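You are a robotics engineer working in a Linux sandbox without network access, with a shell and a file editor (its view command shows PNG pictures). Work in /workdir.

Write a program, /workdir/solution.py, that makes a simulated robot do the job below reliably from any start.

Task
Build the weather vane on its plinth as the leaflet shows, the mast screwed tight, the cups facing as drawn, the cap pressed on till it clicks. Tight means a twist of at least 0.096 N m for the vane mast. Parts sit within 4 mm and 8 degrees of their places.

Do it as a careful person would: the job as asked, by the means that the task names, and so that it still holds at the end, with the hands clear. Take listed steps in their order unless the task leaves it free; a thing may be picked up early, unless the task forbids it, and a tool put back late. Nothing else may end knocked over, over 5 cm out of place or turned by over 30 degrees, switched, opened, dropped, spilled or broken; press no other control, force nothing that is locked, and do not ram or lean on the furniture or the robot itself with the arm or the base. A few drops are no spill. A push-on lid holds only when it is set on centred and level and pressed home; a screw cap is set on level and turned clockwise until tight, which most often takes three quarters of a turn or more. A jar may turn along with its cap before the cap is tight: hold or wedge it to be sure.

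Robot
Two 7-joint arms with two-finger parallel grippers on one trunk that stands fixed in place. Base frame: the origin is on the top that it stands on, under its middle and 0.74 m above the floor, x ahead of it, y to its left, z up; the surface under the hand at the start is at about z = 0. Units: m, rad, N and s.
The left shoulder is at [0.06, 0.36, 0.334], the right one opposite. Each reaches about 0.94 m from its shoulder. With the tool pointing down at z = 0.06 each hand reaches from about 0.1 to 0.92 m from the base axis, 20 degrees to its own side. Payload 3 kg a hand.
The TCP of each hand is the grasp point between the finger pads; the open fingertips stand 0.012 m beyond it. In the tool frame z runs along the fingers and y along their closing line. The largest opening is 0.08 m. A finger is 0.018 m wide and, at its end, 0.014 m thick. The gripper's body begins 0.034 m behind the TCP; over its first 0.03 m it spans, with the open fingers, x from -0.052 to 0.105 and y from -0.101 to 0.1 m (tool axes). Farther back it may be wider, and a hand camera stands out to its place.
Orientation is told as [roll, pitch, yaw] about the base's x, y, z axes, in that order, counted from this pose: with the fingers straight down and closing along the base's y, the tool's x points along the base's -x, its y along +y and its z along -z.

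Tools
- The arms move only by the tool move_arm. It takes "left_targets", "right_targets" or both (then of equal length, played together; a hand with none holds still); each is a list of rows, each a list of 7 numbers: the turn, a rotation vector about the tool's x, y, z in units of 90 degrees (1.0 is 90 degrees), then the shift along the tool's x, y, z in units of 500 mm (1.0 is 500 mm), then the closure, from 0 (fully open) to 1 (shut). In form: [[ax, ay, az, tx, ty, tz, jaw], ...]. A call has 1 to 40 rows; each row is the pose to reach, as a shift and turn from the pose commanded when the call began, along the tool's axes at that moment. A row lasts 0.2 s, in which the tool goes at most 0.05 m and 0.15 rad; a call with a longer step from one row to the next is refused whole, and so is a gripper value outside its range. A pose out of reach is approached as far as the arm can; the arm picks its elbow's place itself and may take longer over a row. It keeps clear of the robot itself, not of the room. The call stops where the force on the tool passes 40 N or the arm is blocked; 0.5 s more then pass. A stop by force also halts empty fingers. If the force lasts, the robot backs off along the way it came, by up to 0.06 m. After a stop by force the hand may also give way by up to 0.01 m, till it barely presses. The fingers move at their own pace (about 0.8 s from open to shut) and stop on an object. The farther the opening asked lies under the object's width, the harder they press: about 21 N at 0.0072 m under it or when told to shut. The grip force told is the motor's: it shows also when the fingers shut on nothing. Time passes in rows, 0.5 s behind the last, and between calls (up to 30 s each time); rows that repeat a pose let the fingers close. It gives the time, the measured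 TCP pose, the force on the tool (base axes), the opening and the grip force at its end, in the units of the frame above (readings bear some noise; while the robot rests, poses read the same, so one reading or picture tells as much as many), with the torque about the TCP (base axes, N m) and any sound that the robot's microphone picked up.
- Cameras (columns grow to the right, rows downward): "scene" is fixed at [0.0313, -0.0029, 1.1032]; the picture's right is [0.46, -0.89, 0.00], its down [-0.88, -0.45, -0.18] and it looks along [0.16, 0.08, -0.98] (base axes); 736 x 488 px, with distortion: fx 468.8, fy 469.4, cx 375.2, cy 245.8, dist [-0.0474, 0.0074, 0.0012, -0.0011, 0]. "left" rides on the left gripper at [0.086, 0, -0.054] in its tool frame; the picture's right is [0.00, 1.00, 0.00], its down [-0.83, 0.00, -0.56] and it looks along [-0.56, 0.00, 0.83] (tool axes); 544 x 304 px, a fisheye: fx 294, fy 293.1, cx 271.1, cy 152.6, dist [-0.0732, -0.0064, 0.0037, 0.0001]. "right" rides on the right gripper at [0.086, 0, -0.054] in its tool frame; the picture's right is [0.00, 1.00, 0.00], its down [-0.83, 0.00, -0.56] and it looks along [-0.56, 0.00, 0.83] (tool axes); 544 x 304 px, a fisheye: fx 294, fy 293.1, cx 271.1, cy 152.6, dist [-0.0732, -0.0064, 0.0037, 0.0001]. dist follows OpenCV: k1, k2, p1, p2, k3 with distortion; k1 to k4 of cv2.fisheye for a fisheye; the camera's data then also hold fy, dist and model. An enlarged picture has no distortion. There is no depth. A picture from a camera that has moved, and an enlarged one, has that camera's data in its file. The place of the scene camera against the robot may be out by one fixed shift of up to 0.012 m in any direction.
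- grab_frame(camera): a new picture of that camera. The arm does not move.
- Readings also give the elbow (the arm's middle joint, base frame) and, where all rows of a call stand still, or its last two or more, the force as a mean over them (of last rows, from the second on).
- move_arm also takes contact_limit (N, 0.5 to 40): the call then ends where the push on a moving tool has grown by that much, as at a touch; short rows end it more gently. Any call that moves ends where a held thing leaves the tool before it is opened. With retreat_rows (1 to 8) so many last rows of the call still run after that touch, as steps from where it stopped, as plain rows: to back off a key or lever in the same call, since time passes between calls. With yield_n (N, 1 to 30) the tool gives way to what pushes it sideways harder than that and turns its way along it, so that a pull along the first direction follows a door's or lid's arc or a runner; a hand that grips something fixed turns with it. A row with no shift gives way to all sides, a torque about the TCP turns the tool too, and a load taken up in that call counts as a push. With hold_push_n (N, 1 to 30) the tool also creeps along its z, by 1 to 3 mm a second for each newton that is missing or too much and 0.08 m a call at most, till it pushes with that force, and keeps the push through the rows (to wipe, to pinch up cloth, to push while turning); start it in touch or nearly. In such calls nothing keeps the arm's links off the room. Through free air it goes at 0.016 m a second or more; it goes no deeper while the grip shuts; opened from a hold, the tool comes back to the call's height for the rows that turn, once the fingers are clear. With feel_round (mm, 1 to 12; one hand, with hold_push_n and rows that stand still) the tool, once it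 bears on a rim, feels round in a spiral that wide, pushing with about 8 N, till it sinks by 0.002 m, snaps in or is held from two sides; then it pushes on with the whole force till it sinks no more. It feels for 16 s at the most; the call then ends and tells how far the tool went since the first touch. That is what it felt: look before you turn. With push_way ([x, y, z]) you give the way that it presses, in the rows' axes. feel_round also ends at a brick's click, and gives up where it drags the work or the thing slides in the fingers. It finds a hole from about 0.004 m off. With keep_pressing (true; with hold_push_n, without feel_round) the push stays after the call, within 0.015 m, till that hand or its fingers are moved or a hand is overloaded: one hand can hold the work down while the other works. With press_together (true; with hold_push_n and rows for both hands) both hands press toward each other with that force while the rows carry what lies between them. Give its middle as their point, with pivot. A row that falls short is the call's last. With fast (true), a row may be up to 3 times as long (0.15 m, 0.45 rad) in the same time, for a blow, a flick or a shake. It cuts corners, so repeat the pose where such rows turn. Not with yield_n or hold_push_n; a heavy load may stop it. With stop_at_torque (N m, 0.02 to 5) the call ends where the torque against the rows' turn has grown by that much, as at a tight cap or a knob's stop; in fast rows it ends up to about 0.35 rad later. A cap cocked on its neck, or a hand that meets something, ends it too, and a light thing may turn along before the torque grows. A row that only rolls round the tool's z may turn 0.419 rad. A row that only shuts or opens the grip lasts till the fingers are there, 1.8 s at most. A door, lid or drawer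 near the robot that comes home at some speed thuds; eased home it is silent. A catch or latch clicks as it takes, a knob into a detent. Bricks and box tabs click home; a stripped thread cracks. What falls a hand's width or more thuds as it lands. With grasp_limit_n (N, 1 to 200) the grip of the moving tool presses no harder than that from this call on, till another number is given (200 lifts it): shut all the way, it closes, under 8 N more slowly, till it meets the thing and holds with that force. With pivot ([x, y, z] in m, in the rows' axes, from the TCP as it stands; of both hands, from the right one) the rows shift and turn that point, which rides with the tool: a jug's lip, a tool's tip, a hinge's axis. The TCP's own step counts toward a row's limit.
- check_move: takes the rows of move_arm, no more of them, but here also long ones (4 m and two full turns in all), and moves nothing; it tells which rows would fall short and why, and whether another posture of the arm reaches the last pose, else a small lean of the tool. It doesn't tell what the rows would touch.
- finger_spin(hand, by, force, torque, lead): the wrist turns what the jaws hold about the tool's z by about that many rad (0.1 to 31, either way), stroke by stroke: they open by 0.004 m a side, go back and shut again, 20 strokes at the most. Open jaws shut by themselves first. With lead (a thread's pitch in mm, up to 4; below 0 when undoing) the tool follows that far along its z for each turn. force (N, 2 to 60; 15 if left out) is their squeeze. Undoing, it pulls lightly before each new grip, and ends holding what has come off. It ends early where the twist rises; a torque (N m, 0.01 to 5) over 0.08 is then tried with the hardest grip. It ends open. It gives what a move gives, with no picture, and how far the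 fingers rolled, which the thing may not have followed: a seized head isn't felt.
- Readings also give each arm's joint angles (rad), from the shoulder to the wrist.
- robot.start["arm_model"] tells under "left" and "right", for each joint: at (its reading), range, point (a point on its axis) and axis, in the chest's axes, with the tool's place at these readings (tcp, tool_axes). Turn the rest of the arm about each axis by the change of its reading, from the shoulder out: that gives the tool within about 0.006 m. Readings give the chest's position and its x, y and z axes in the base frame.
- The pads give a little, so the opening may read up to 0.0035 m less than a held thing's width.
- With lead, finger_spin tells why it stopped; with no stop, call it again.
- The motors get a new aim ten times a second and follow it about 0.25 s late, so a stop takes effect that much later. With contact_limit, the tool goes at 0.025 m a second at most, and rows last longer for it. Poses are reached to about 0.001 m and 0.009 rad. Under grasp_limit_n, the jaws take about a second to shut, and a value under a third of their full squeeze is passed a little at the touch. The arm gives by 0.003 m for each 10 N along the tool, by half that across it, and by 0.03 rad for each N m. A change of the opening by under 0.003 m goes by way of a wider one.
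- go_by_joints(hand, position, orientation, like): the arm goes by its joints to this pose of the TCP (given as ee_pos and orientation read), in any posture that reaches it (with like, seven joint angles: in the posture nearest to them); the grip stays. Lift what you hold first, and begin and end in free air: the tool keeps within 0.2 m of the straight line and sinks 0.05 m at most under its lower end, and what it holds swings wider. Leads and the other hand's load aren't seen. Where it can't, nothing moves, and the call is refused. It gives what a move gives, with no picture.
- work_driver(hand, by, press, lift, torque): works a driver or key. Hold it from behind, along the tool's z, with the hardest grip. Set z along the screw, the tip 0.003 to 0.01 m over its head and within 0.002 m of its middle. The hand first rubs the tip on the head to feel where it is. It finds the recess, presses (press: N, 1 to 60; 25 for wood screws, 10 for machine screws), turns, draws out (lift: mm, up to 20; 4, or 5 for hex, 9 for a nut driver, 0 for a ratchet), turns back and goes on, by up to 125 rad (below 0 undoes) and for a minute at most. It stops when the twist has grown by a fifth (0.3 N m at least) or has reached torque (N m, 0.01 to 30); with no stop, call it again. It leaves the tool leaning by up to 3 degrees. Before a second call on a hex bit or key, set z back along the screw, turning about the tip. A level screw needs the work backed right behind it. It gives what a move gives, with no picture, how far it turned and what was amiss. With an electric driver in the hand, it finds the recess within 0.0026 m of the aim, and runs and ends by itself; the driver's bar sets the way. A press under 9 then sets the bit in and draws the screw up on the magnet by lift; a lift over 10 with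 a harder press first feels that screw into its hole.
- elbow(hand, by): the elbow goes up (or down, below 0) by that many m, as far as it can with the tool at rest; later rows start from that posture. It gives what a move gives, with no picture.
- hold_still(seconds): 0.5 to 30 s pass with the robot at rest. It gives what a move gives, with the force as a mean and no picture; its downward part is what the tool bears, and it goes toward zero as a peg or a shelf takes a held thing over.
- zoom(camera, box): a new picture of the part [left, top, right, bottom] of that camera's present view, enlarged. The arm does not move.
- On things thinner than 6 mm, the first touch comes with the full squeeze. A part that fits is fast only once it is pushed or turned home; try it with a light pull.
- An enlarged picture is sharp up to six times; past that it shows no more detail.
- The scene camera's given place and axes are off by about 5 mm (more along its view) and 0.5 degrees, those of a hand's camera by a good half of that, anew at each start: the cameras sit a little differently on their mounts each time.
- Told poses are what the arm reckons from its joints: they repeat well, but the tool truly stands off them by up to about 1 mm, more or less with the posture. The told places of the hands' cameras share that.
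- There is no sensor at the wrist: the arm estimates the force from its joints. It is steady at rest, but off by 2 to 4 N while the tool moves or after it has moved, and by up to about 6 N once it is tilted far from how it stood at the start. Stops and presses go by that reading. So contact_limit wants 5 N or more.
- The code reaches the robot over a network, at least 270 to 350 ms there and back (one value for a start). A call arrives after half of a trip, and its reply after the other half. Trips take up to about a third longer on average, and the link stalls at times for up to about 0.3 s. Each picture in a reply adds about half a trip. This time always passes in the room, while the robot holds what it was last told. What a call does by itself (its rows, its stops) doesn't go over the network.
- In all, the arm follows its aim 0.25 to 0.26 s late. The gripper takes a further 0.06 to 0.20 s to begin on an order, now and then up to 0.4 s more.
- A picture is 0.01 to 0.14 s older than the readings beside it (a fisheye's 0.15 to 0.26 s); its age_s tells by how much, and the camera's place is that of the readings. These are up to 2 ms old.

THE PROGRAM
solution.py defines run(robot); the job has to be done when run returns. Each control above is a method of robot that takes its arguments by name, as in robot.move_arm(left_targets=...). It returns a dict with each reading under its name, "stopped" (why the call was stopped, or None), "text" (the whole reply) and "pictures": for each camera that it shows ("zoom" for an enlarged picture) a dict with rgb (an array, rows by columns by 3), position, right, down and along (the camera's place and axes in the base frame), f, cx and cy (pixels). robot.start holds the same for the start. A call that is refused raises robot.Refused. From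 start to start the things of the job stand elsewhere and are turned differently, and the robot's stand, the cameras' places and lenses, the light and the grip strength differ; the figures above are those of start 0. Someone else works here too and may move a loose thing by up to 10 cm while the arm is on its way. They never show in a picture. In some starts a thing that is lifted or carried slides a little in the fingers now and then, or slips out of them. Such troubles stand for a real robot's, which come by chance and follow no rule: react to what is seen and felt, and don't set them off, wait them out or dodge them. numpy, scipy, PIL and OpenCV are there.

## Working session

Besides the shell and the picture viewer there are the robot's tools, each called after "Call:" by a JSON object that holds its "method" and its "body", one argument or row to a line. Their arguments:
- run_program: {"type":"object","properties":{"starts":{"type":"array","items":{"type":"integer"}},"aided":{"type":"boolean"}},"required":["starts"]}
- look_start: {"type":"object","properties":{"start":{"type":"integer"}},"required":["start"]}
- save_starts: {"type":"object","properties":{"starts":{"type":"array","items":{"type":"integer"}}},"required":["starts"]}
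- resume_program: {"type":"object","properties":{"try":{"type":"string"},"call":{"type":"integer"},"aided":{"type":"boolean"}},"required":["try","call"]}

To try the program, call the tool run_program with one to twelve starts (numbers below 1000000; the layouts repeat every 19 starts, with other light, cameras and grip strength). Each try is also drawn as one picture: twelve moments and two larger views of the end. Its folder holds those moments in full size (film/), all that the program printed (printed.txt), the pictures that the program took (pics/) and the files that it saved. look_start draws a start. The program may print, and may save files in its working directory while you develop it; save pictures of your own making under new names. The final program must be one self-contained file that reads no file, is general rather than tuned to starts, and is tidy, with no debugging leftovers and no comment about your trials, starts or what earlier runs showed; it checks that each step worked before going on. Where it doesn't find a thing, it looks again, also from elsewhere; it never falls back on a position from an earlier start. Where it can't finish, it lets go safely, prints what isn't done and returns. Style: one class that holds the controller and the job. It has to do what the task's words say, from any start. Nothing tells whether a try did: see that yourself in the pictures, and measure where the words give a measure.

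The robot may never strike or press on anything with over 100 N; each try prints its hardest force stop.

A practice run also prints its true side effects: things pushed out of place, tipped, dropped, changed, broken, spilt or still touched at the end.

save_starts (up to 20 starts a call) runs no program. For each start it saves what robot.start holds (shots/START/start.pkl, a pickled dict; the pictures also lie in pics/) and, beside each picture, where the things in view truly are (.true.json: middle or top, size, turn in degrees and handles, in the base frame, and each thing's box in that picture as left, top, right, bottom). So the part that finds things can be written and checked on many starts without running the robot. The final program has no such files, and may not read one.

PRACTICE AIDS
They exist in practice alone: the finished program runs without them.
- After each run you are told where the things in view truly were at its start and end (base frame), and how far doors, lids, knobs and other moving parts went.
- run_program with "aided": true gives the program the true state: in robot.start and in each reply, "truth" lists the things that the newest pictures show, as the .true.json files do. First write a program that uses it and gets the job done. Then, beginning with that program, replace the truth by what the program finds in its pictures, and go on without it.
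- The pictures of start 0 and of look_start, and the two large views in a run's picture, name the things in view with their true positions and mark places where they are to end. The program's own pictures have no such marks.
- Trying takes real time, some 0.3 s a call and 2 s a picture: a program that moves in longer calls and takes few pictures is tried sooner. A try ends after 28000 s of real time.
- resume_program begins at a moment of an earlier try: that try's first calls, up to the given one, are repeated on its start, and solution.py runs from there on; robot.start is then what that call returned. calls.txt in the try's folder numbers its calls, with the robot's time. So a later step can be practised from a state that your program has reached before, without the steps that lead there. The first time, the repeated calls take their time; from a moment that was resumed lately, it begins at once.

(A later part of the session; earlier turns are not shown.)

```bash
cd /workdir; cat dev/p6_job.py
```

```text
# ----------------------------------------------------------------------------------------------------- the job

TOOL_DOWN = np.diag([-1.0, 1.0, -1.0])
COMPASS = ('red', 'green', 'blue', 'yellow')  # north, west, south, east: anticlockwise from above
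SPINDLE_TIP = 192 * MM
APPROACH = 0.06
SWEEP = PI / 6
PITCH = 1.0 * MM
PLATES = ('tile', 'fin', 'head')
CORNERS = box(2, 2, 2)

# How far a thing may be off from where it is expected: as a rule, and after a mishap.
RESTING = slack(3, 0.4, 5, 1), slack(6, 6, 12, 3), slack(6, 14, 14, 6)
HELD = slack(1.2, 2, 2), slack(4, 8, 8)
SEATED = slack(1, 1.5, 2, 1.5), slack(2, 4, 8, 4), slack(4, 10, 12, 9)
SWAYING = slack(0.8, 2.5, 1.2), slack(1, 4, 2), slack(1, 4, 7)
FIXED = slack(1, 0.3, 1), slack(2, 0.8, 2, 1.5)
# How a held part may have slid: down by so much, and round the closing line by so much.
SLIDES = [(0.012, 0), (0.024, 0)] + [(0.003, way * turn) for turn in (0.3, 0.6, 0.9, 1.2) for way in (1, -1)]


def make_thing(name, colour, base=None, place=(0, 0, 0), yaw=0.0, entry=None, proud=0):
    """A thing of the kit with its seat on another one.

    It first meets that one `entry` above the seat, and stays `proud` of it until it is screwed or pressed home.
    """
    m, local = KIT[name], yawed(yaw, np.array(place) * MM)
    seat = Record(base=base, local=local, entry=entry or m.peg or SPINDLE_TIP - local[2, 3], proud=proud * MM)
    return Record(name=name, colour=colour, model=m, seat=seat, spins=name in ('shaft', 'cross'), built=base is None,
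                  T=None, doubtful=False, handy=None, spot=None, lay=None)


def leaflet(plinth):
    """The steps of the leaflet.  Each is a list of parts, which may go on in any order."""
    quarters = [k * PI / 2 for k in range(4)]
    mast = make_thing('mast', 'wood', plinth, entry=11.2 * MM, proud=4)
    shaft = make_thing('shaft', 'wood', mast, (0, 0, 98.5), -PI / 2)
    cross = make_thing('cross', 'wood', mast, (0, 0, 160.5))
    return [[mast],
            [make_thing('tile', colour, plinth, rot(Z * way) @ (53, 0, 0), way + PI / 2)
             for way, colour in zip(quarters, COMPASS)],
            [make_thing('bead', 'white', mast, (0, 0, 84.5))],
            [shaft],
            [make_thing('fin', 'blue', shaft, (-80, 0, 16)), make_thing('head', 'red', shaft, (80, 0, 16))],
            [make_thing('spacer', 'black', mast, (0, 0, 118.5))],
            [cross],
            [make_thing('cup', colour, cross, rot(Z * way) @ (66, 0, 10), way - PI / 2)
             for way, colour in zip(quarters, ('white', 'white', 'white', 'red'))],
            [make_thing('cap', 'black', mast, (0, 0, 184.3), proud=1)]]


def among(thing, things):
    return any(thing is other for other in things)


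def levelled(T):
    return yawed(heading(T[:3, 0]), T[:3, 3])


class VaneBuilder:
    """The controller and the job.  A move that goes wrong raises RuntimeError, and the step is taken up again."""

    def __init__(self, robot):
        self.robot, self.reading = robot, robot.start
        self.hands = [self.make_hand('left', 1), self.make_hand('right', -1)]
        self.hands[0].other, self.hands[1].other = self.hands[::-1]
        self.plinth = make_thing('plinth', 'brown')
        self.steps = leaflet(self.plinth)
        self.parts = [part for step in self.steps for part in step]
        self.board = Record(model=BOARD, T=pose((0.3, 0, 0.02)), built=True)
        self.walls = np.array([0.72, 0.53])
        self.stand = as_balls([(-0.01, 0, z) for z in np.arange(0, 1, 0.04)] + [(0.04, 0, 0.04)], 0.06)
        self.fixtures, self.free, self.pins = self.stand, np.zeros((0, 3)), None
        self.unsure, self.clicked, self.tried, self.suspect = True, False, None, None
        self.failures, self.mishaps, self.screwed = [], 0, 0.0
        self.random = np.random.default_rng(0)
        self.read()

    def make_hand(self, name, side):
        start = self.robot.start
        picture = start['pictures'][name]
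        hand = Record(name=name, side=side, arm=make_arm(start['arm_model'][name], np.array(start['chest position'])),
                      lens=picture, aim=self.told_pose(name), closure=0.0, load=None, grasp=None, trail=[],
                      refused=[], work=None, square=False, calibrated=False)
        hand.mount = hand.told_mount = inv(hand.aim) @ camera_pose(picture)
        hand.rest = pose((0.36, 0.38 * side, 0.52), TOOL_DOWN @ rot(Y * 0.25))
        hand.rest_q = inverse(hand.arm, hand.rest)[0][0]
        return hand

    @property
    def floor(self):
        return 0.03 if self.plinth.T is None else self.plinth.T[2, 3] - PLINTH_HEIGHT

    def ground(self, points):
        """The height of the table, the board or the plinth under each point."""
        if self.plinth.T is None:
            return self.floor
        return (self.floor + PLINTH_HEIGHT * lies_over(self.plinth, points)
                - BOARD_HEIGHT * ~lies_over(self.board, points))

    def place(self, seat):
        """The pose of a seat, also of one on a part that is still to be built in."""
        return (seat.base.T if seat.base.built else self.place(seat.base.seat)) @ seat.local

    def goal(self, seat):
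        """The pose of a seat, as if what it is on did not lean."""
        T = self.place(seat)
        return pose(T[:3, 3], (levelled(T @ inv(seat.local)) @ seat.local)[:3, :3])

    # ------------------------------------------------------------------------------------------------- the steps

    def build(self):
        """Takes the leaflet's steps, and then sees once more to the arrow and the rotor, which turn freely."""
        steps = self.steps + [step for step in self.steps if step[0].seat.base.spins]
        try:
            while steps:
                self.take_step(steps[0])
                del steps[0]
        except (RuntimeError, self.robot.Refused) as trouble:
            print(f'Stopped, as {trouble}.')
        self.withdraw()
        left = dict.fromkeys(part.name for step in steps for part in step)
        print(f'Not done: {", ".join(left)}.' if left else 'The weather vane is built.')

    def take_step(self, step):
        self.failures, self.mishaps = [], 0
        self.unsure |= any(part.T is None or part.doubtful for part in self.parts if not part.built)
        for _ in range(60):
            try:
                if self.advance(step):
                    return
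            except (RuntimeError, self.robot.Refused) as trouble:
                self.mishaps += 1 if self.tried else 3
                if self.mishaps > 8 + 2 * len(step):
                    raise
                print(f'Trying again, as {trouble}.')
                if self.tried:
                    self.failures.append((self.tried.hand, self.tried.q))
                    self.suspect = self.tried.part
                self.unsure = True
        raise RuntimeError('the step makes no headway')

    def advance(self, step):
        """Makes the next move of a step, and tells whether that ended it."""
        self.tried = None
        for hand in self.hands:
            self.back_off(hand)
        holder = next((hand for hand in self.hands if hand.load), None)
        waiting = [part for part in step if not part.built]
        if holder:
            self.deliver(holder, among(holder.load, waiting))
        elif self.unsure:
            self.survey()
        elif waiting:
            self.pick(self.next_pick(waiting))
        else:
            finish = {'mast': self.tighten, 'fin': self.true_up, 'cup': self.true_up, 'cap': self.press_home}
            if step[0].name in finish:
                finish[step[0].name](*step)
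            return True
        return False

    def next_pick(self, waiting):
        """A way to take a part that will be hard to get at later, else one of the step, else one in its way."""
        loose = [part for part in self.parts if not part.built and part.T is not None]
        later = [part for part in loose if part.name not in PLATES and not among(part, waiting)]
        waiting = [part for part in waiting if part.T is not None]
        for part in later:
            if part.handy is None:
                part.handy = self.will_be_handy(part, part.T)
        plans = itertools.chain((self.plan_aside(part) for part in later if not part.handy),
                                (self.plan(part, part.seat, self.surroundings(part), spare)
                                 for spare in (4.5 * MM, 2.5 * MM) for part in waiting),
                                (self.plan_aside(part, anyhow) for anyhow in (False, True) for part in waiting),
                                (self.plan_aside(part) for part in loose for other in waiting
                                 if part is not other and norm((part.T - other.T)[:3, 3]) < 0.12))
        plan = next(filter(None, plans), None)
        if not plan:
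            raise RuntimeError('no part of it can be reached' if waiting else 'a part is not to be seen')
        return plan[0]

    def deliver(self, hand, due):
        """Sets the held part into its seat if it is due and the grip suits; else stands it on the board."""
        part = hand.load
        self.inspect(hand, part, HELD)
        option = self.plan_held(hand, part.seat) if due and not part.spot else None
        if option:
            self.set_in(option)
        else:
            self.set_aside(hand, itertools.chain(self.spots(part), self.spots(part, anyhow=True)))

    def withdraw(self):
        """Puts down what a hand still holds, and takes both hands clear."""
        for hand in sorted(self.hands * 2, key=lambda hand: hand.load is None):
            try:
                self.back_off(hand)
                if hand.load:
                    self.set_aside(hand, self.spots(hand.load, anyhow=True))
                self.travel(hand, hand.rest, hand.rest_q)
            except (RuntimeError, self.robot.Refused) as trouble:
                print(f'The {hand.name} hand is not clear yet, as {trouble}.')

    # ---------------------------------------------------------------------------------------------- handling parts

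    def go_to(self, option):
        """Takes the hand to where an option begins."""
        hand, self.tried = option.hand, option
        self.make_room(option)
        if not hand.load:
            self.open(hand, option.opening)
        self.travel(hand, option.start, option.start_q)
        hand.work = option
        if option.seat:
            hand.grasp = hand.grasp @ inv(option.same)
            self.read()

    def reach_for(self, option, leeways):
        """Takes a close look at the part, then brings the fingers to it.  By a flat one they feel for the ground."""
        hand, part, expected = option.hand, option.part, option.part.T
        self.go_to(option)
        if not self.inspect(hand, part, leeways):
            raise RuntimeError(f'the {part.name} is not where it was')
        if gap_between(part.model, expected, part.T) > 0.015:
            raise RuntimeError(f'the {part.name} has moved')
        T = part.T @ inv(expected) @ option.T
        room = self.headroom(T, hand_model(round(option.opening / MM)).boxes)
        if np.ptp(part.model.corners @ part.T[2, :3]) > 0.012:
            self.move(hand, shifted(T, Z * max(0, 0.7 * MM - room)), pace=8 * MM)
            if norm((hand.T - hand.aim)[:3, 3]) > 4 * MM:
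                raise RuntimeError(f'the fingers met something by the {part.name}')
        else:
            self.move(hand, shifted(T, Z * (5 * MM - room)), pace=8 * MM)
            self.move(hand, shifted(T, -Z * (4 * MM + room)), pace=0.7 * MM, contact_limit=7)
            self.move(hand, shifted(hand.aim, Z * 0.5 * MM))

    def pick(self, option):
        hand, part = option.hand, option.part
        self.reach_for(option, RESTING)
        self.open(hand, 0)
        if not max(2 * MM, option.grip.width - 8 * MM) < hand.opening < option.grip.width + 2.5 * MM:
            raise RuntimeError(f'the fingers missed the {part.name}')
        hand.load, hand.grasp, part.lay = part, inv(hand.T) @ part.T, part.T
        hand.square = part.name != 'cup' and abs(option.grip.T[2, 1]) < 0.01
        self.clicked = False
        self.move(hand, shifted(hand.aim, Z * 0.012), shifted(hand.aim, Z * 0.05), pace=0.01)
        hand.work = None

    def holding(self, hand, T):
        """The pose of the tool that holds its part at T."""
        tool = T @ inv(hand.grasp)
        if norm(rotvec((inv(tool) @ hand.T)[:3, :3])) > 0.25:
            raise RuntimeError(f'the {hand.load.name} has slid in the fingers')
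        return tool

    def let_go(self, hand):
        """Opens the fingers and draws them back."""
        hand.load = None
        self.open(hand, hand.work.opening)
        back = -hand.aim[:3, 2]
        self.move(hand, shifted(hand.aim, 0.01 * back), shifted(hand.aim, APPROACH * back), pace=0.015)
        hand.work = None

    def back_off(self, hand):
        """Takes a hand whose work was broken off straight up into free air."""
        option, hand.work = hand.work, None
        if option:
            if not hand.load:
                self.open(hand, option.opening)
            rise = max(option.start[2, 3], option.T[2, 3] + 0.04) - hand.T[2, 3]
            if rise > 0:
                self.move(hand, shifted(hand.aim, Z * rise), pace=8 * MM)

    def set_aside(self, hand, spots):
        part = hand.load
        option = next(filter(None, (self.plan_held(hand, spot) for spot in spots)), None)
        part.spot = part.handy = None
        if not option:
            raise RuntimeError(f'there is no place for the {part.name}')
        self.go_to(option)
        self.inspect(hand, part, HELD)
        T = self.holding(hand, option.own)
        self.move(hand, shifted(T, Z * 0.012), pace=0.015)
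        self.move(hand, shifted(T, -Z * 1.5 * MM), pace=MM, contact_limit=8)
        self.move(hand, shifted(hand.T, Z * 0.8 * MM))  # a part that is let go under load tips over
        part.T = option.own
        self.let_go(hand)
        if not self.inspect(hand, part, RESTING):
            raise RuntimeError(f'the {part.name} did not stay where it was put')

    def set_in(self, option):
        """Sets the held part into its seat, watched by the other hand, and sees that it stays there."""
        hand, part, seat = option.hand, option.part, option.seat
        self.go_to(option)
        self.post_watcher(option)
        self.find_hole(hand, part)
        rest = max(option.drop, seat.proud)
        for beyond in 1.5 * MM, 3 * MM, 4.5 * MM:
            level = (self.unloaded(seat.base) @ seat.local)[2, 3] + rest
            reach = max(0, (hand.aim @ hand.grasp)[2, 3] - level + beyond)
            self.move(hand, shifted(hand.aim, -Z * reach), pace=max(1.5 * MM, reach / 20), contact_limit=10)
            self.watch(hand, part)
            if self.height(part) < rest + 2.5 * MM:
                break
        else:
            raise RuntimeError(f'the {part.name} sticks on its way in')
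        self.turn_true(hand, seat.base)
< truncated lines 309-801 >
...r(part, [other for other in found if other is not part])
        self.unsure, self.suspect = False, None

    def look_closer(self, part, found):
        """Finds how a part lies from nearby and from two sides, trying every way in which it can rest."""
        target, views = apply(part.T, part.model.middle), []
        hand = max(self.hands, key=lambda hand: hand.side * target[1])
        for _ in range(2):
            last = unit((target - (hand.T @ hand.mount)[:3, 3]) * (1, 1, 0))
            self.view_from_aside(hand, target, self.known(part), [self.robot_balls(hand.other, hand.other.q)],
                                 lambda sights: 4 * (sights @ last) ** 2 + 6 * (sights[:, 2] + 0.6) ** 2)
            views.append(self.look(hand, target, part.model.radius + 0.08))
            self.sort_out(views[-1:], found, wide=True)
        best = find(views, part, self.known(part) + self.hand_models(), self.ground, [part.T], thorough=True, count=24)
        if best.score > 0.35 and norm(apply(best.T, part.model.middle) - target) < part.model.radius:
            part.T, part.handy, part.doubtful = best.T, None, False

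    def sort_out(self, views, found, wide):
        """Classifies the pixels, sees how the arrow and the rotor stand, and blots out all that is known."""
        for view in views:
            classify(view, self.board, wide)
        built = [part for part in self.parts if part.built]
        for base in built:
            if base.spins and not wide:
                self.find_turn(views, base)
        for view, thing in itertools.product(views, self.hand_models() + built + found):
            blot(view, thing)
        for view in views:
            blot(view, Record(model=LABEL, T=self.board.T))

    def find_turn(self, views, base):
        riders = [part for part in self.parts if part is base or (part.built and part.seat.base is base)]

        def belief(turn):
            T = base.T @ yawed(turn) @ inv(base.T)
            return np.mean([agreement(views, Record(model=part.model, colour=part.colour, T=T @ part.T))[0]
                            for part in riders]) - 0.02 * abs(turn)

        self.carry(base, base.T @ yawed(max(np.radians(np.arange(-180, 180, 4)), key=belief)))
        self.accept(self.measure(views, base, SWAYING))

    def find_plinth(self, views):
        """Finds the plinth, and north by the colours of the compass on it."""
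        for view in views:
            classify(view, self.board)
        best = find(views, self.plinth, self.hand_models(), lambda point: self.board.T[2, 3])
        if best.score < 0.3:
            return False
        point = part_model([box((14, 32), 10, (0, 0.5))])
        self.plinth.T = levelled(max((best.T @ same for same in self.plinth.model.same), key=lambda T: sum(
            agreement(views, Record(model=point, colour=colour, T=T @ yawed(k * PI / 2)))[0]
            for k, colour in enumerate(COMPASS))))
        self.board.T = yawed(wrap(heading(best.T[:3, 0]), PI / 2), best.T[:3, 3] - Z * PLINTH_HEIGHT)
        self.walls = self.board.T[:2, 3] + ROOM
        return True

    def find_part(self, views, part, found, last_seen, needed, thorough):
        others = [thing for thing in self.known() if thing.built] + found + self.hand_models()
        alike = [other.T for other in last_seen if (other.name, other.colour) == (part.name, part.colour)]
        best = find(views, part, others, self.ground, alike, [self.place(part.seat)] * part.seat.base.built, thorough)
        if best.score < needed:
            return False
        if part.T is None or gap_between(part.model, part.T, best.T) > 6 * MM:
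            part.handy = None
        part.T, part.spot, part.doubtful = best.T, None, thorough and best.score < 0.75
        if self.sits(part):
            part.built, part.T = True, shifted(self.place(part.seat), Z * part.seat.proud)
        for view in views:
            blot(view, part)
        return True

    def map_board(self, views):
        """Notes the bare places on the board, its low wooden holders and pins, and the leaflet behind it."""
        grid = apply(self.board.T, np.mgrid[-0.09:0.171:0.01, -0.37:0.371:0.01, :1].reshape(3, -1).T)
        bare, holders = np.zeros(len(grid), bool), [np.zeros((0, 3))]
        for view in views:
            empty = cv2.erode(np.uint8(view.maps['board'] > 0.3) & view.open, np.ones((25, 25)), borderValue=0)
            bare |= cv2.remap(empty, np.float32(project(view, grid))[None], None, cv2.INTER_NEAREST)[0] > 0
            wood = cv2.erode(np.uint8(view.maps['wood'] > 0.5) & view.open, RIM[:5, :5])
            holders.append(back_project(view, np.argwhere(wood[::4, ::4])[:, ::-1] * 4, self.floor + 0.01))
        holders = np.unique((np.concatenate(holders) / (5 * MM)).round(), axis=0) * 5 * MM
        holders = holders[lies_over(self.board, holders)] * (1, 1, 0) + Z * (self.floor + 0.009)
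        if self.pins is None:  # a part with a bore is laid out on a pin
            places = [part.T[:3, 3] for part in self.known(self.plinth) if not part.model.peg]
            self.pins = as_balls(np.reshape(places, (-1, 3)) + Z * 0.009, 3 * MM)
        self.free = grid[bare]
        self.fixtures = np.concatenate([self.stand, self.pins, as_balls(holders),
                                        as_balls(apply(self.board.T, LEAFLET), 0.008),
                                        as_balls(apply(self.board.T, BOARD_RIM - Z * 4 * MM))])

    def hand_models(self):
        return [Record(model=hand_model(round(hand.opening / MM)), T=hand.T) for hand in self.hands]

    def inspect(self, hand, thing, leeways):
        """Measures a thing with one hand's camera, and tells whether it was recognised."""
        view = self.look(hand, apply(thing.T, thing.model.middle), thing.model.radius + 0.012)
        return self.accept(self.measure([view], thing, leeways))

    def watch(self, hand, part):
        """Measures a part and the thing that it goes onto with both cameras; tells whether the part was recognised."""
        base = part.seat.base
        centre = apply(self.place(part.seat), Z * (min(self.height(part), part.seat.entry) + 8 * MM))
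        views = [self.look(h, centre, 0.045) for h in (hand, hand.other)]
        views[1].slack = slack(0.8, 0.12, 0.12)
        lower = self.measure(views, base, SWAYING if base.spins else FIXED)
        self.accept(lower)
        upper = self.measure(views, part, HELD if hand.load else SEATED)
        fit(views, [lower, upper], self.hand_models() + self.known(base, part), search=False)
        self.accept(lower)
        return self.accept(upper)

    def measure(self, views, thing, leeways):
        """The best fit of a thing's model near its expected pose; the search is widened while the fit is poor."""
        trials, best = self.trials(thing, leeways), None
        leeway = trials[0].slack
        for trial in trials:
            if best and best.score > 0.93 - 2.6 * trial.handicap:
                break
            fit([Record(**vars(view)) for view in views], [trial], self.hand_models() + self.known(thing))
            trial.score, trial.slack = trial.match - trial.handicap, leeway
            best = best if best and best.score >= trial.score else trial
        return best

    def trials(self, thing, leeways):
        """The poses from which to fit a thing's model, the likeliest first."""
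        holder = next((hand for hand in self.hands if hand.load is thing), None)
        T = self.unloaded(thing) if leeways is FIXED or leeways is SWAYING else thing.T
        m = showing(thing.model, T) if leeways is RESTING else thing.model
        pivot, axes, firmness, slid = m.middle, np.eye(3), 1, []
        if holder:
            pad, line, across = apply(holder.T, Z * 3 * MM), holder.T[:3, 1], holder.T[:3, 0]
            if holder.square:  # the pads keep the part's upright square to the closing line
                across, firmness = unit(np.cross(line, T[:3, 2])), (1, 1, 1, 1, 1, 5)
                T = twisted(T, np.append(np.zeros(3), across * (line @ T[:3, 2])), pad)
            pivot, axes = apply(inv(T), pad), np.stack([line, np.cross(across, line), across], 1)
            slid = [(twisted(T, np.append(-Z * drop, line * turn), pad), leeways[-1], 0.12) for drop, turn in SLIDES]
        return [Record(thing=thing, holder=holder, model=m, pivot=pivot, axes=axes, T=start, slack=leeway / firmness,
                       handicap=handicap)
                for start, leeway, handicap in [(T, leeway, 0.04 * k) for k, leeway in enumerate(leeways)] + slid]

    def accept(self, trial):
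        """Takes a fitted pose as the thing's own if enough of its edges were found."""
        if trial.match > 0.5:
            self.carry(trial.thing, trial.T)
            if trial.holder:
                trial.holder.grasp = inv(trial.holder.T) @ trial.T
        return trial.match > 0.5

    def unloaded(self, thing):
        """The pose of a built thing when nothing presses on it: level on its seat."""
        home = thing.T if thing is self.plinth else self.place(thing.seat)
        return yawed(heading((home if thing.name == 'mast' else thing.T)[:3, 0]), home[:3, 3])

    def carry(self, base, T):
        """Gives a thing a new pose; all that is built on it goes along."""
        for part in self.parts:
            if part.built and part.seat.base is base:
                self.carry(part, T @ inv(base.T) @ part.T)
        base.T = T

    def post_watcher(self, option):
        """Brings the free hand's camera to where it sees the part's seat from the side."""
        hand, watcher, part = option.hand, option.hand.other, option.part
        self.open(watcher, 0.08)
        target = apply(self.place(part.seat), Z * (part.seat.entry - part.model.peg + 4 * MM))
        holding = shifted(option.T, Z * part.seat.entry)
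        screens = [Record(model=hand_model(round(hand.opening / MM)), T=holding)] + self.known(part, part.seat.base)
        first_sight = unit((apply(holding, hand.mount[:3, 3]) - target) * (1, 1, 0))
        balls = [self.robot_balls(hand, q) for q in (*option.postures, hand.q)]
        self.view_from_aside(watcher, target, screens, balls,
                             lambda sights: 3 * (sights @ first_sight) ** 2 + 3 * (sights[:, 2] + 0.35) ** 2)

    def view_from_aside(self, hand, target, screens, balls, dislike):
        """Takes a hand to a free place from which its camera sees the target, if there is one."""
        way, rise, distance, roll, pan, nod = self.random.uniform(
            (-PI, 0.1, 0.2, -1.6, -0.5, -0.2), (PI, 1.0, 0.5, 1.6, 0.5, 0.3), (2500, 6)).T
        sights = Rotation.from_euler('yz', np.stack([rise, way], 1))
        cameras = np.tile(np.eye(4), (len(way), 1, 1))
        cameras[:, :3, :3] = (sights.as_matrix() @ np.stack([Y, Z, X], 1)
                              @ Rotation.from_euler('xyz', np.stack([-nod, pan, roll], 1)).as_matrix())
        cameras[:, :3, 3] = target - distance[:, None] * sights.apply(X)
        tools = cameras @ inv(hand.mount)
        tools = tools[(tools[:, 2, 3] > self.floor + 0.05) & (hand.side * (tools[:, 1, 3] - target[1]) > -0.05)]
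        postures, costs = inverse(hand.arm, tools)
        costs += 0.15 * norm(postures - hand.q)
        if self.in_view(hand, target) and not self.failures:
            tools, postures, costs = np.vstack([tools, [hand.T]]), np.vstack([postures, hand.q]), np.append(costs, -0.3)
        eyes = (tools @ hand.mount)[:, :3, 3]
        costs += dislike(unit(target - eyes)) + 7 * norm(target - eyes)
        spots = target + np.concatenate([ring(8 * MM, z, 6) for z in (0, 6 * MM)])
        balls, boxes = np.concatenate([self.surroundings(), *balls]), self.hand_boxes(hand)
        ranking = []
        for k in np.argsort(costs)[:np.isfinite(costs).sum()]:
            if len(ranking) > 2 and costs[k] > sorted(ranking)[2][0]:
                break
            if self.gaps(hand, postures[k][None], boxes, balls)[0] > 0.012:
                ranking.append((costs[k] + 8 * hidden(eyes[k], spots, screens, 0).mean(), k))
        for _, k in sorted(ranking)[:6]:
            route = self.route(hand, postures[k], rounds=1)
            if route is not None and self.follow(hand, route, tools[k]):
                return

    @staticmethod
    def in_view(hand, point):
        x, y, z = apply(inv(hand.T @ hand.mount), point)
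        return abs(x) < 0.6 * z and -0.35 * z < y < 0.25 * z

    # -------------------------------------------------------------------------------------------------- the robot

    def told_pose(self, name):
        turn = Rotation.from_euler('xyz', self.reading[name + '_orientation']).as_matrix()
        return pose(self.reading[name + '_ee_pos'], turn @ TOOL_DOWN)

    def read(self):
        for hand in self.hands:
            hand.q = np.array(self.reading[hand.name + '_joint angles'])
            hand.opening = max(0.0, self.reading[hand.name + '_opening'])
            self.locate(hand, self.told_pose(hand.name))

    @staticmethod
    def locate(hand, T):
        hand.T = T
        if hand.load:
            hand.load.T = T @ hand.grasp

    def call(self, control, **arguments):
        self.reading = getattr(self.robot, control)(**arguments)
        self.read()
        self.clicked |= 'snap' in self.reading['text'] or 'click' in self.reading['text']
        return self.reading

    def move(self, hand, *poses, pace=0.04, **options):
        """Moves the tool straight from pose to pose, by at most `pace` in a row."""
        rows, back = [], inv(hand.aim)
        last = np.zeros(6)
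        for T in poses:
            relative = back @ T
            goal = np.concatenate([rotvec(relative[:3, :3]), relative[:3, 3]])
            count = int(max(norm((goal - last)[:3]) / 0.12, norm((goal - last)[3:]) / pace)) + 1
            rows += [[*(row[:3] / (PI / 2)), *(row[3:] / 0.5), hand.closure]
                     for row in np.linspace(last, goal, count + 1)[1:]]
            last = goal
        reply = self.call('move_arm', **{hand.name + '_targets': np.array(rows).tolist()}, **options)
        return self.after_move(hand, poses[-1], reply, touching='contact_limit' in options)

    def after_move(self, hand, aim, reply, touching=False):
        """Keeps track of the commanded pose and of the load; tells whether the move ran to its end."""
        complete = not reply['stopped'] and 'out of reach' not in reply['text']
        hand.aim = aim if complete else hand.T
        if hand.load and hand.opening < 2 * MM:
            part, hand.load = hand.load, None
            part.T = part.lay
            raise RuntimeError(f'the {part.name} slipped out of the fingers')
        if not complete and not touching:
            raise RuntimeError(reply['stopped'] or 'a pose is out of reach')
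        return complete

    def open(self, hand, opening, limit=200):
        if abs(hand.closure - (1 - opening / 0.08)) > 0.01:
            hand.closure = 1 - opening / 0.08
            self.move(hand, hand.aim, grasp_limit_n=limit)
```

```bash
cd /workdir; sed -n 300,570p dev/p6_job.py
```

```text
            level = (self.unloaded(seat.base) @ seat.local)[2, 3] + rest
            reach = max(0, (hand.aim @ hand.grasp)[2, 3] - level + beyond)
            self.move(hand, shifted(hand.aim, -Z * reach), pace=max(1.5 * MM, reach / 20), contact_limit=10)
            self.watch(hand, part)
            if self.height(part) < rest + 2.5 * MM:
                break
        else:
            raise RuntimeError(f'the {part.name} sticks on its way in')
        self.turn_true(hand, seat.base)
        self.let_go(hand)
        self.check_seated(hand, part, seat.proud)

    def check_seated(self, hand, part, proud=0.0):
        part.T, part.built = shifted(self.place(part.seat), Z * proud), True
        part.built = self.watch(hand, part) and self.sits(part)
        if not part.built:
            raise RuntimeError(f'the {part.name} does not sit right')

    def find_hole(self, hand, part):
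        """Pecks at the seat, correcting after each peck and spiralling out, until the part's tip is in."""
        entry, tip, lag = part.seat.entry, -Z * part.model.peg, np.zeros(3)
        for peck in range(20):
            if not self.watch(hand, part):
                raise RuntimeError(f'the {part.name} is not to be seen at its seat')
            if self.height(part) < entry - 2 * MM:
                return
            lag += (apply(hand.aim @ hand.grasp, tip) - apply(part.T, tip) - lag) * (0.5, 0.5, 0)
            spiral = 0.4 * MM * np.sqrt(max(0, peck - 2)) * rot(Z * 2.4 * peck)[:, 0]
            aim = self.holding(hand, shifted(self.goal(part.seat), Z * entry + lag + spiral))
            above = shifted(aim, Z * 6 * MM)
            if peck:
                lift = shifted(hand.aim, Z * (above - hand.aim)[2, 3])
                self.move(hand, lift, above, above, shifted(aim, -Z * 3.5 * MM), pace=2.5 * MM)
            else:
                self.move(hand, shifted(aim, Z * 0.012), above, pace=5 * MM)
        raise RuntimeError(f'the {part.name} does not go in')

    def height(self, part):
        return (inv(self.place(part.seat)) @ part.T)[2, 3]

    def sits(self, part):
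        off = inv(self.place(part.seat)) @ part.T
        for same in part.model.same:
            T = off @ same
            error = angle(T[:3, 2], Z) if len(part.model.same) >= 12 else norm(rotvec(T[:3, :3]))
            if error < 0.11 and norm(T[:3, 3] - Z * np.clip(T[2, 3], 0, part.seat.proud)) < 3.5 * MM:
                return True
        return False

    def askew(self, base):
        """How far the arrow or the rotor has to turn to face as drawn."""
        return wrap(heading(self.place(base.seat)[:3, 0]) - heading(base.T[:3, 0])) if base.spins else 0

    def turn_true(self, hand, base):
        """Turns the arrow or the rotor to face as drawn, by the part that the hand holds in it."""
        turn = np.clip(self.askew(base), -0.35, 0.35)
        if abs(turn) > 0.015:
            self.swing(hand, base.T[:3, 3], turn)
            self.carry(base, twisted(base.T, np.append(np.zeros(5), turn), base.T[:3, 3]))

    def swing(self, hand, point, turn):
        """Turns the tool about the upright through a point."""
        twists = np.linspace(0, (0, 0, 0, 0, 0, turn), 2 + int(abs(turn) / 0.04))[1:]
        self.move(hand, *(twisted(hand.aim, twist, point) for twist in twists), pace=8 * MM)

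    def true_up(self, *parts):
        """Sees that the arrow or the rotor, with these parts in it, faces as drawn."""
        base = parts[0].seat.base
        if abs(self.askew(base)) > 0.024 + 0.01 * self.mishaps:
            option = self.best_way(parts, lambda part: [grip for grip in part.model.grips if grip.cost < RESCUE])
            self.reach_for(option, SEATED)
            self.post_watcher(option)
            self.open(option.hand, 0)
            self.watch(option.hand, option.part)
            self.turn_true(option.hand, base)
            self.let_go(option.hand)
            self.check_seated(option.hand, option.part)
            if abs(self.askew(base)) > 0.024:
                raise RuntimeError(f'the {base.name} does not face as drawn')

    def best_way(self, parts, grips_of, roll=0):
        """The best way to bring a hand to one of some built parts; `roll` weighs room for the wrist to turn."""
        options = [option for hand, part in itertools.product(self.hands, parts)
                   for option in self.pickings(hand, part, grips_of(part), self.surroundings(part))]
        for option in options:
            option.cost += roll * (option.q[6] - (option.hand.arm.low[6] + option.hand.arm.high[6]) / 2) ** 2
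        plan = self.cheapest([[option] for option in options])
        if not plan:
            raise RuntimeError(f'the {parts[0].name} is out of reach')
        return plan[0]

    def tighten(self, mast):
        """Spins the mast down by its spindle, then turns it tight by the post, which gives the fingers more hold."""
        self.spin_down(mast)
        option = self.plan_sweep(mast)
        hand = option.hand
        self.reach_for(option, SEATED)
        for stroke in range(4):
            if stroke:
                self.swing(hand, mast.T[:3, 3], SWEEP)
            self.open(hand, 0, limit=28)
            self.swing(hand, mast.T[:3, 3], -SWEEP)
            self.open(hand, option.opening)
        self.let_go(hand)
        self.post_watcher(option)
        self.check_seated(hand, mast)
        if self.height(mast) > 1.8 * MM:
            self.screwed = mast.seat.proud - self.height(mast) - MM
            raise RuntimeError('the mast is not screwed home')
        mast.T = self.place(mast.seat)

    def spin_down(self, mast):
        """Spins the mast till it is down by its thread's length and resists, or till the fingers slip on it."""
        option = self.best_way([mast], lambda part: grips([(0, 0, 173)], Y, 6, leans=[0]), roll=1)
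        hand = option.hand
        self.reach_for(option, SEATED)
        for _ in range(7):
            turn = (mast.seat.proud - self.screwed) / PITCH * 2 * PI
            reply = self.call('finger_spin', hand=hand.name, by=np.clip(turn + 1.5, 1, 31), force=40, lead=PITCH / MM)
            hand.aim, hand.closure = hand.T, 1 - hand.opening / 0.08
            self.screwed += reply['fingers rolled'] / (2 * PI) * PITCH
            if turn - reply['fingers rolled'] < (1 if reply['stopped'] else -1):
                break
        else:
            raise RuntimeError('the mast binds on its thread')
        self.let_go(hand)
        mast.T = self.place(mast.seat)

    def press_home(self, cap):
        """Presses the cap with the shut fingertips, harder each time, until it has clicked and is right down."""
        option = self.best_way([cap], lambda part: grips([(0, 0, 33)], Y, 0, leans=[0]))
        hand = option.hand
        self.reach_for(option, SEATED)
        self.open(hand, 0)
        above = hand.aim
        for limit in 14, 25, 32:
            if limit < 30 or not self.clicked:
                self.move(hand, shifted(above, -Z * 0.02), pace=MM, contact_limit=limit)
                self.move(hand, above, pace=5 * MM)
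        self.let_go(hand)
        cap.built = self.inspect(hand, cap, SEATED) and self.sits(cap)
        if not (cap.built and self.clicked):
            raise RuntimeError('the cap has not clicked home')
        self.unsure = True

    # --------------------------------------------------------------------------------------------------- planning

    def plan(self, part, seat, balls, spare=4.5 * MM):
        """The best pair of a way to take the part and a way to bring it to the seat with that same grip."""
        chains = []
        for hand in self.hands:
            pickings = self.pickings(hand, part, part.model.grips, balls)
            usable = [grip for grip in part.model.grips if any(option.grip is grip for option in pickings)]
            settings = self.settings(hand, part, usable, seat, balls, spare)
            chains += [[first, then] for first in pickings for then in settings if then.grip is first.grip]
        return self.cheapest(chains)

    def plan_held(self, hand, seat):
        held = Record(T=inv(hand.grasp), width=hand.opening, cost=0.0)
        options = self.settings(hand, hand.load, [held], seat, self.surroundings(hand.load), 1.5 * MM)
        return (self.cheapest([[option] for option in options]) or [None])[0]

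    def plan_aside(self, part, anyhow=False):
        """A way to move a part to a spot where it will be handy, or just to any free spot."""
        balls = self.surroundings(part)
        pickings = [[option] for hand in self.hands for option in self.pickings(hand, part, part.model.grips, balls)]
        if not self.cheapest(pickings):
            return None
        for spot in self.spots(part, anyhow):
            plan = self.plan(part, spot, balls)
            if plan:
                part.spot = spot
                return plan
        return None

    def plan_sweep(self, mast):
        """A way to take the mast by its post from which the hand can swing clockwise round it."""
        chains, balls = [], self.surroundings(mast)
        post = [grip for turn in (0, SWEEP / 2) for grip in grips([(0, 0, 72)], rot(Z * turn) @ Y, 20, leans=HALF)]
        for hand in self.hands:
            options = self.pickings(hand, mast, post, balls)
            for first in options:
                turned = [yawed(-SWEEP * share)[:3, :3] @ first.T[:3, :3] for share in (0, 0.5, 1)]
                chain = [option for R in turned for option in options
                         if np.abs(option.T[:3, :3] - R).max() < 0.05 and norm(option.q - first.q) < 1.0]
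                chains += [chain] * (len(chain) == 3)
        plan = self.cheapest(chains)
        if not plan:
            raise RuntimeError('there is no room to tighten the mast')
        plan[0].postures = np.vstack([option.postures for option in plan])
        return plan[0]

    def will_be_handy(self, part, T):
        """Whether the part, lying at T, can be taken to its seat when its turn comes."""
        turn = next(k for k, step in enumerate(self.steps) if among(part, step))
        before = [other for step in self.steps[:turn] for other in step if not other.built]
        ghosts = [as_balls(apply(self.place(other.seat), other.model.points))
                  for other in before + self.steps[turn] if other is not part]
        plan = self.plan(Record(model=part.model, T=T), part.seat,
                         np.concatenate([self.surroundings(part, *before), *ghosts]))
        return bool(plan) and sum(option.cost for option in plan) < 9

    def spots(self, part, anyhow=False):
        """Free places on the board where the part will be handy, the roomiest first; it rests no less upright there."""
        if part.spot:
            yield part.spot
        m, things = part.model, np.concatenate([apply(thing.T, thing.model.points) for thing in self.known(part)])
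        others = np.concatenate([things, self.fixtures[:, :3]])[:, :2]
        merit = (cdist(self.free[:, :2], things[:, :2]).min(1).clip(max=m.radius + 0.06)
                 + 0.6 * cdist(self.free[:, :2], others).min(1).clip(max=m.radius + 0.025)
                 + 0.7 * norm(self.free - self.plinth.T[:3, 3]).clip(max=0.26)
                 - 0.1 * norm(self.free - part.T[:3, 3]) + self.random.normal(0, 0.008, len(self.free)))
        rests = itertools.cycle(rest for rest in m.rests if rest[2] < min(0.9, 0.2 - part.T[2, 2]))
        for rest in itertools.islice(rests, min(40, len(self.free))):
            place, turn = self.free[merit.argmax()], rot(Z * self.random.uniform(-PI, PI)) @ aligning(rest, -Z)
            merit -= 0.02 * np.exp(-norm(self.free - place) / 0.04)
            T = pose(place - turn @ m.middle - Z * ((m.corners - m.middle) @ turn[2]).min(), turn)
            if cdist(apply(T, m.points)[:, :2], others).min() > 0.01 and (anyhow or self.will_be_handy(part, T)):
                yield Record(base=self.board, local=inv(self.board.T) @ T, entry=0.02)

    def pickings(self, hand, part, grips_, balls):
        """The ways in which the hand reaches the part where it lies."""
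        options = []
        for grip, same in itertools.product(grips_, part.model.same):
            T, opening = part.T @ same @ grip.T, min(0.08, grip.width + 0.018)
            rise = max(0, MM - self.headroom(T, hand_model(round(opening / MM)).boxes)) if T[2, 2] < 0.1 else np.inf
            if (rise < 3 * MM and abs(part.T[2, 1]) > 0.9) if grip.flat else rise < 8 * MM:
                T = shifted(T, Z * rise)
                options.append(Record(grip=grip, T=T, start=shifted(T, -APPROACH * T[:3, 2]), opening=opening,
                                      seat=None, own=part.T, spare=2.5 * MM,
                                      cost=grip.cost + grip.doubt + 1 + T[2, 2] + 150 * rise))
        return self.in_reach(hand, part, options, balls)

    def settings(self, hand, part, grips_, seat, balls, spare):
        """The ways in which the hand reaches a seat with the part, with so much room to spare."""
        options, goal = [], self.goal(seat)
        for grip, same in itertools.product(grips_, part.model.same):
            T, opening = goal @ same @ grip.T, min(0.08, grip.width + 0.012)
            if T[2, 2] < 0.2 and (grip.cost < RESCUE or seat.base is self.board):
                rise = max(0, MM - self.headroom(T, hand_model(round(opening / MM)).boxes))
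                T = shifted(T, Z * rise)
                options.append(Record(grip=grip, T=T, start=shifted(T, Z * (seat.entry + 0.025)), opening=opening,
                                      seat=seat, same=same, own=shifted(goal, Z * rise), spare=spare,
                                      cost=1 + T[2, 2] + (150 * rise if rise < 8 * MM else np.inf)))
        return self.in_reach(hand, part, options, balls)

    def in_reach(self, hand, part, options, balls):
        if not options:
            return []
        starts, start_costs = inverse(hand.arm, [option.start for option in options])
        ends, end_costs = inverse(hand.arm, [option.T for option in options], starts)
        balls = np.concatenate([balls, self.robot_balls(hand.other, hand.other.rest_q)])
        for option, start, end, cost in zip(options, starts, ends, np.maximum(start_costs, end_costs)):
            option.hand, option.part, option.start_q, option.q, option.balls = hand, part, start, end, balls
            option.checks = [self.arm_risk, self.hand_risk]
            option.cost += cost + 0.02 * norm(start - hand.q) ** 2 + 3 * max(0, -0.06 - hand.side * option.T[1, 3])
            failures = [norm(end - q) < 0.5 for other, q in self.failures if other is hand]
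            option.cost += 0.4 * len(failures) + 2 * sum(failures) ** 3 + (np.inf if norm(end - start) > 0.8 else 0)
        return [option for option in options if option.cost < 50]

    @staticmethod
    def cheapest(chains):
        """The chain of options with the least cost.  Risks add to the cost and are only worked out where needed."""
        queue = sorted((sum(option.cost for option in chain), k) for k, chain in enumerate(chains))
        while queue:
            bound, k = heapq.heappop(queue)
            option = max(chains[k], key=lambda option: len(option.checks))
            if sum(option.cost for option in chains[k]) <= bound:
                if not option.checks:
                    return chains[k]
                option.cost += option.checks.pop()(option)
```

```bash
cd /workdir; sed -n 570,806p dev/p6_job.py; sed -n 1040,1061p dev/p6_job.py
```

```text
                option.cost += option.checks.pop()(option)
            total = sum(option.cost for option in chains[k])
            if np.isfinite(total):
                heapq.heappush(queue, (total, k))
        return None

    @staticmethod
    def hand_risk(option):
        """How near the hand comes to other things.  Where the spindle is in its way, the part slides the last bit."""
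        T, boxes, option.drop = option.T, hand_model(round(option.opening / MM)).boxes, 0.0
        balls = option.balls[norm(option.balls[:, :3] - apply(T, -0.09 * Z)) < 0.21 + option.balls[:, 3]]
        top = option.seat.entry + 0.025 if option.seat else 0.05
        if option.seat:
            drops = np.arange(0, max(MM, option.seat.entry - 0.025), 4 * MM)
            first = bisect.bisect(drops, False, key=lambda drop: box_gap(shifted(T, Z * drop), boxes, balls) > 5 * MM)
            option.drop = drops[min(first, len(drops) - 1)]
        own, T = shifted(option.own, Z * option.drop), shifted(T, Z * option.drop)
        retreat = [shifted(T, -back * T[:3, 2]) for back in (0, 0.015, 0.035, APPROACH)]
        option.path = [shifted(T, Z * rise) for rise in np.linspace(0, top - option.drop, 3)] + retreat[1:]
        gap = 1
        for step in option.path:
            gap = min(gap, box_gap(step, boxes, balls))
            if gap < option.spare:
                return np.inf
        own = as_balls(apply(own, option.part.model.points))
        if any(box_gap(step, boxes, own) < 0.7 * MM for step in retreat):
            return np.inf
        return 2 * max(0, 1 - gap / 0.012) ** 2 + 15 * option.drop

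    def arm_risk(self, option):
        option.postures, costs = inverse(option.hand.arm, [option.path[k] for k in (0, 2, -1)], option.q)
        gaps = self.gaps(option.hand, option.postures, hand_model(round(option.opening / MM)).boxes, option.balls)
        return 0 if np.isfinite(costs).all() and gaps.min() > min(option.spare, 2.5 * MM) else np.inf

    def headroom(self, T, boxes):
        """How high some boxes that ride with the tool are above the ground."""
        corners = apply(T, boxes[:, :1] + boxes[:, 1:] * CORNERS)
        return (corners[..., 2] - self.ground(corners)).min()

    def known(self, *left_out):
        return [t for t in (self.plinth, *self.parts) if t.T is not None and not among(t, left_out)]

    def surroundings(self, *left_out):
        """Balls for all that the hands must keep clear of.  The plinth's top counts as ground instead."""
        return np.concatenate([self.fixtures] + [as_balls(apply(t.T, t.model.points) - Z * 4 * MM * (t is self.plinth))
                                                 for t in self.known(*left_out)])

    @staticmethod
    def robot_balls(hand, q):
        """Balls round an arm and its hand, with some room to spare."""
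        T, balls = links(hand.arm, q[None])
        grid = [(0, y, z, 40) for y in (-70, -35, 0, 35, 70) for z in (-55, -95, -130)]
        grid += [(0, y, -8, 24) for y in (-45, -15, 15, 45)] + [(88, 0, -60, 30), (50, 0, -80, 25), (-40, 0, -60, 28)]
        grid = np.array(grid) * MM
        return np.concatenate([balls[0], np.hstack([apply(T[0], grid[:, :3]), grid[:, 3:]])]) + (0, 0, 0, 0.015)

    def gaps(self, hand, postures, boxes, balls):
        """For each posture, the least distance of the arm and its hand from the balls and the walls."""
        result = []
        for T, own in zip(*links(hand.arm, postures)):
            moving = own[4:]
            high = balls[balls[:, 2] + balls[:, 3] > (moving[:, 2] - moving[:, 3]).min() - 0.03]
            middles, halves = apply(T, boxes[:, 0]), boxes[:, 1] @ np.abs(T[:3, :3]).T
            result.append(min(box_gap(T, boxes, np.concatenate([balls, own[:13]])),
                              (cdist(moving[:, :3], high[:, :3]) - moving[:, 3:] - high[:, 3]).min(initial=1),
                              (self.walls - (middles + halves)[:, :2]).min(),
                              (self.walls - moving[:, :2] - moving[:, 3:]).min(),
                              (moving[:, 2] - moving[:, 3]).min() - self.floor,
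                              self.headroom(T, boxes) + 2.5 * MM))
        return np.array(result)

    def hand_boxes(self, hand):
        boxes = hand_model(round(hand.opening / MM)).boxes
        if hand.load is None:
            return boxes
        return np.concatenate([boxes, [bounds(apply(hand.grasp, solid)) for solid in hand.load.model.solids]])

    def make_room(self, option):
        """Sends the other arm to rest if it stands in the way of an option."""
        hand = option.hand
        boxes, balls = hand_model(round(option.opening / MM)).boxes, self.robot_balls(hand.other, hand.other.q)
        if self.gaps(hand, np.vstack([option.postures, option.start_q]), boxes, balls).min() < 2.5 * MM:
            self.park(hand.other)

    def park(self, hand):
        """Sends an arm to rest, after the other one if that is in its way."""
        for mover in hand, hand.other, hand:
            if norm(hand.q - hand.rest_q) > 0.2:
                self.follow(mover, self.route(mover, mover.rest_q) or [], mover.rest)

    def travel(self, hand, T, q):
        """Goes through free air to a pose and posture."""
        for rounds in 2, 4, 6, 8:
            route = self.route(hand, q, rounds)
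            if route is not None and self.follow(hand, route, T):
                return
            self.park(hand.other)
        raise RuntimeError('there is no free way for the arm')

    def follow(self, hand, route, end):
        """Goes along a route, and tells whether the arm took every leg of it."""
        for q in route:
            T = end if q is route[-1] else forward(hand.arm, q[None])[0][0]
            hand.trail.append(hand.q)
            try:
                reply = self.call('go_by_joints', hand=hand.name, position=T[:3, 3].tolist(), like=q.tolist(),
                                  orientation=Rotation.from_matrix(T[:3, :3] @ TOOL_DOWN).as_euler('xyz').tolist())
            except self.robot.Refused:
                hand.refused.append(np.append(hand.q, q))
                return False
            self.after_move(hand, T, reply)
        return True

    def route(self, hand, goal, rounds=2):
        """The postures on the shortest free way to another one; None if no way is found."""
        if norm(goal - hand.q) < 1e-3:
            return []
        boxes, ends = self.hand_boxes(hand), np.array([hand.q, goal])
        balls = np.concatenate([self.surroundings(hand.load), self.robot_balls(hand.other, hand.other.q)])
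        end_gaps, end_places = self.gaps(hand, ends, boxes, balls), forward(hand.arm, ends)[0][:, :3, 3]

        def risk(first, last):
            if any(norm(leg - np.append(first, last)) < 0.3 for leg in hand.refused):
                return np.inf
            postures = np.linspace(first, last, 4 + int(np.abs(last - first) @ (20, 20, 12, 14, 6, 6, 3)))
            places = forward(hand.arm, postures)[0][:, :3, 3]
            line = np.linspace(places[0], places[-1], 20)
            if cdist(places, line).min(1).max() > 0.17 or places[:, 2].min() < line[:, 2].min() - 0.04:
                return np.inf
            need, worst = (end_gaps + 0.08 * cdist(places, end_places)).min(1).clip(max=0.02) - 2 * MM, 0
            for k in (2, 0, 1, 3):
                gaps = self.gaps(hand, postures[k::4], boxes, balls)
                if (gaps < need[k::4].clip(max=8 * MM)).any():
                    return np.inf
                worst = max(worst, (need[k::4] - gaps).max())
            return 250 * worst

        nodes, risks = np.vstack([ends, hand.rest_q, *hand.trail[-3:]]), {}
        for _ in range(rounds):
            vias = self.vias(hand, ends)
            nodes = np.vstack([nodes, vias[self.gaps(hand, vias, boxes, balls) > 8 * MM]])
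            lengths = 0.7 + cdist(nodes, nodes)
            for leg in risks:
                lengths[leg] = lengths[leg[::-1]] = lengths[leg] + risks[leg]
            for _ in range(200):
                before, way = dijkstra(lengths, indices=0, return_predecessors=True)[1], [1]
                while way[0] > 0:
                    way.insert(0, before[way[0]])
                if way[0] < 0:
                    break
                leg = next((leg for leg in zip(way, way[1:]) if leg not in risks and leg[::-1] not in risks), None)
                if leg is None:
                    return list(nodes[way[1:]])
                risks[leg] = risk(*nodes[list(leg)])
                lengths[leg] = lengths[leg[::-1]] = lengths[leg] + risks[leg]
        return None

    def vias(self, hand, ends, count=24):
        """Random postures round the ends of a way and between them, mostly higher up."""
        seeds = ends[0] + self.random.uniform(-1, 2, (count, 1)).clip(0, 1) * (ends[1] - ends[0])
        twists = self.random.normal((0, 0.03 * hand.side, 0.15, 0, 0, 0), [0.07] * 3 + [0.15] * 3, (count, 6))
        twists *= self.random.uniform(0.2, 1.5, (count, 1))
        postures, costs = inverse(hand.arm, [twisted(T, twist, T[:3, 3])
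                                             for T, twist in zip(forward(hand.arm, seeds)[0], twists)], seeds)
        return postures[np.isfinite(costs)]

    # ---------------------------------------------------------------------------------------------------- looking

    def look(self, hand, centre, radius):
        """An enlarged picture of a ball of space from a hand's camera."""
        local = apply(inv(hand.T @ hand.mount), centre)
        lens, off_axis = hand.lens, angle(local, Z)
        size = np.array(lens['rgb'].shape[1::-1])
        pixel = lens['f'] * off_axis * (1 + lens['dist'][0] * off_axis ** 2) * unit(local[:2])
        half = np.clip(lens['f'] * radius / norm(local), 45, 150)
        middle = np.clip(pixel + (lens['cx'], lens['cy']), half, size - half)
        return self.zoom(hand, [*(middle - half), *(middle + half)])

    def zoom(self, hand, frame):
        """An enlarged picture.  The camera's pose in it is later, and so more settled, than the last reading."""
        picture = self.robot.zoom(camera=hand.name, box=[int(v) for v in frame])['pictures']['zoom']
        self.locate(hand, camera_pose(picture) @ inv(hand.told_mount))
        return make_view(picture['rgb'], hand.T @ hand.mount, picture['f'], picture['cx'], picture['cy'])

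    def calibrate(self, hand):
        """Finds how the camera sits on the hand from its view of the open fingers."""
        views = [self.look(hand, apply(hand.T, (0, side * 0.05, -0.003)), 0.028) for side in (1, -1)]
        fingers = Record(model=OPEN_FINGERS, T=hand.T, pivot=hand.mount[:3, 3], slack=slack(5, 0.35, 0.35))
        fit(views, [fingers])
        if fingers.match > 0.75:
            hand.mount, hand.calibrated = inv(fingers.T) @ hand.T @ hand.mount, True

    def overview(self, first):
        """Enlarged pictures of the board from above by both hands; after the first ones, from somewhere else."""
        views = []
        for hand in self.hands:
            ahead, aside = (0, 0) if first else self.random.uniform((-0.02, -0.08), (0.12, 0.08))
            T = pose((0.31 + ahead, self.board.T[1, 3] + hand.side * (0.24 + aside), 0.365),
                     TOOL_DOWN @ rot(Y * (0.3 + 2 * ahead)))
            self.open(hand, 0.08)
            self.travel(hand, T, inverse(hand.arm, T)[0][0])
        for hand in self.hands:
            if not hand.calibrated:
                self.calibrate(hand)
            views += [self.zoom(hand, (left, 10, left + 220, 230)) for left in (40, 162, 284) if hand.calibrated]
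        return views

    def survey(self):
        """Finds the loose parts anew.  It looks again from elsewhere for one that is missing or had a mishap."""
        views, found = [], []
        sought = sorted((part for part in self.parts if not part.built),
                        key=lambda part: -norm(bounds(np.concatenate(part.model.dyed))[1]) + (part.colour == 'black'))
        last_seen = [Record(**vars(part)) for part in sought
                     if part.T is not None and not part.doubtful and part is not self.suspect]
        for attempt, needed in enumerate((0.55, 0.45, 0.4, 0.35)):
            views += self.overview(first=attempt == 0)
            if views and (self.plinth.T is not None or self.find_plinth(views)):
                self.sort_out(views, found, wide=attempt > 0)
                for part in sought:
                    if not among(part, found) and (attempt or part is not self.suspect):
                        found += [part] * self.find_part(views, part, found, last_seen, needed, thorough=attempt > 0)
                if len(found) == len(sought):
                    break
        if self.plinth.T is None:
            raise RuntimeError('the plinth is not to be seen')
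        for part in sought:
            if not among(part, found):
                part.T = None
        self.map_board(views)
        for part in found:
            if part.doubtful and not part.built:
                self.look_closer(part, [other for other in found if other is not part])
        self.unsure, self.suspect = False, None

    def look_closer(self, part, found):
        """Finds how a part lies from nearby and from two sides, trying every way in which it can rest."""
        target, views = apply(part.T, part.model.middle), []
            rows += [[*(row[:3] / (PI / 2)), *(row[3:] / 0.5), hand.closure]
                     for row in np.linspace(last, goal, count + 1)[1:]]
            last = goal
        reply = self.call('move_arm', **{hand.name + '_targets': np.array(rows).tolist()}, **options)
        return self.after_move(hand, poses[-1], reply, touching='contact_limit' in options)

    def after_move(self, hand, aim, reply, touching=False):
        """Keeps track of the commanded pose and of the load; tells whether the move ran to its end."""
        complete = not reply['stopped'] and 'out of reach' not in reply['text']
        hand.aim = aim if complete else hand.T
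        if hand.load and hand.opening < 2 * MM:
            part, hand.load = hand.load, None
            part.T = part.lay
            raise RuntimeError(f'the {part.name} slipped out of the fingers')
        if not complete and not touching:
            raise RuntimeError(reply['stopped'] or 'a pose is out of reach')
        return complete

    def open(self, hand, opening, limit=200):
        if abs(hand.closure - (1 - opening / 0.08)) > 0.01:
            hand.closure = 1 - opening / 0.08
            self.move(hand, hand.aim, grasp_limit_n=limit)
```

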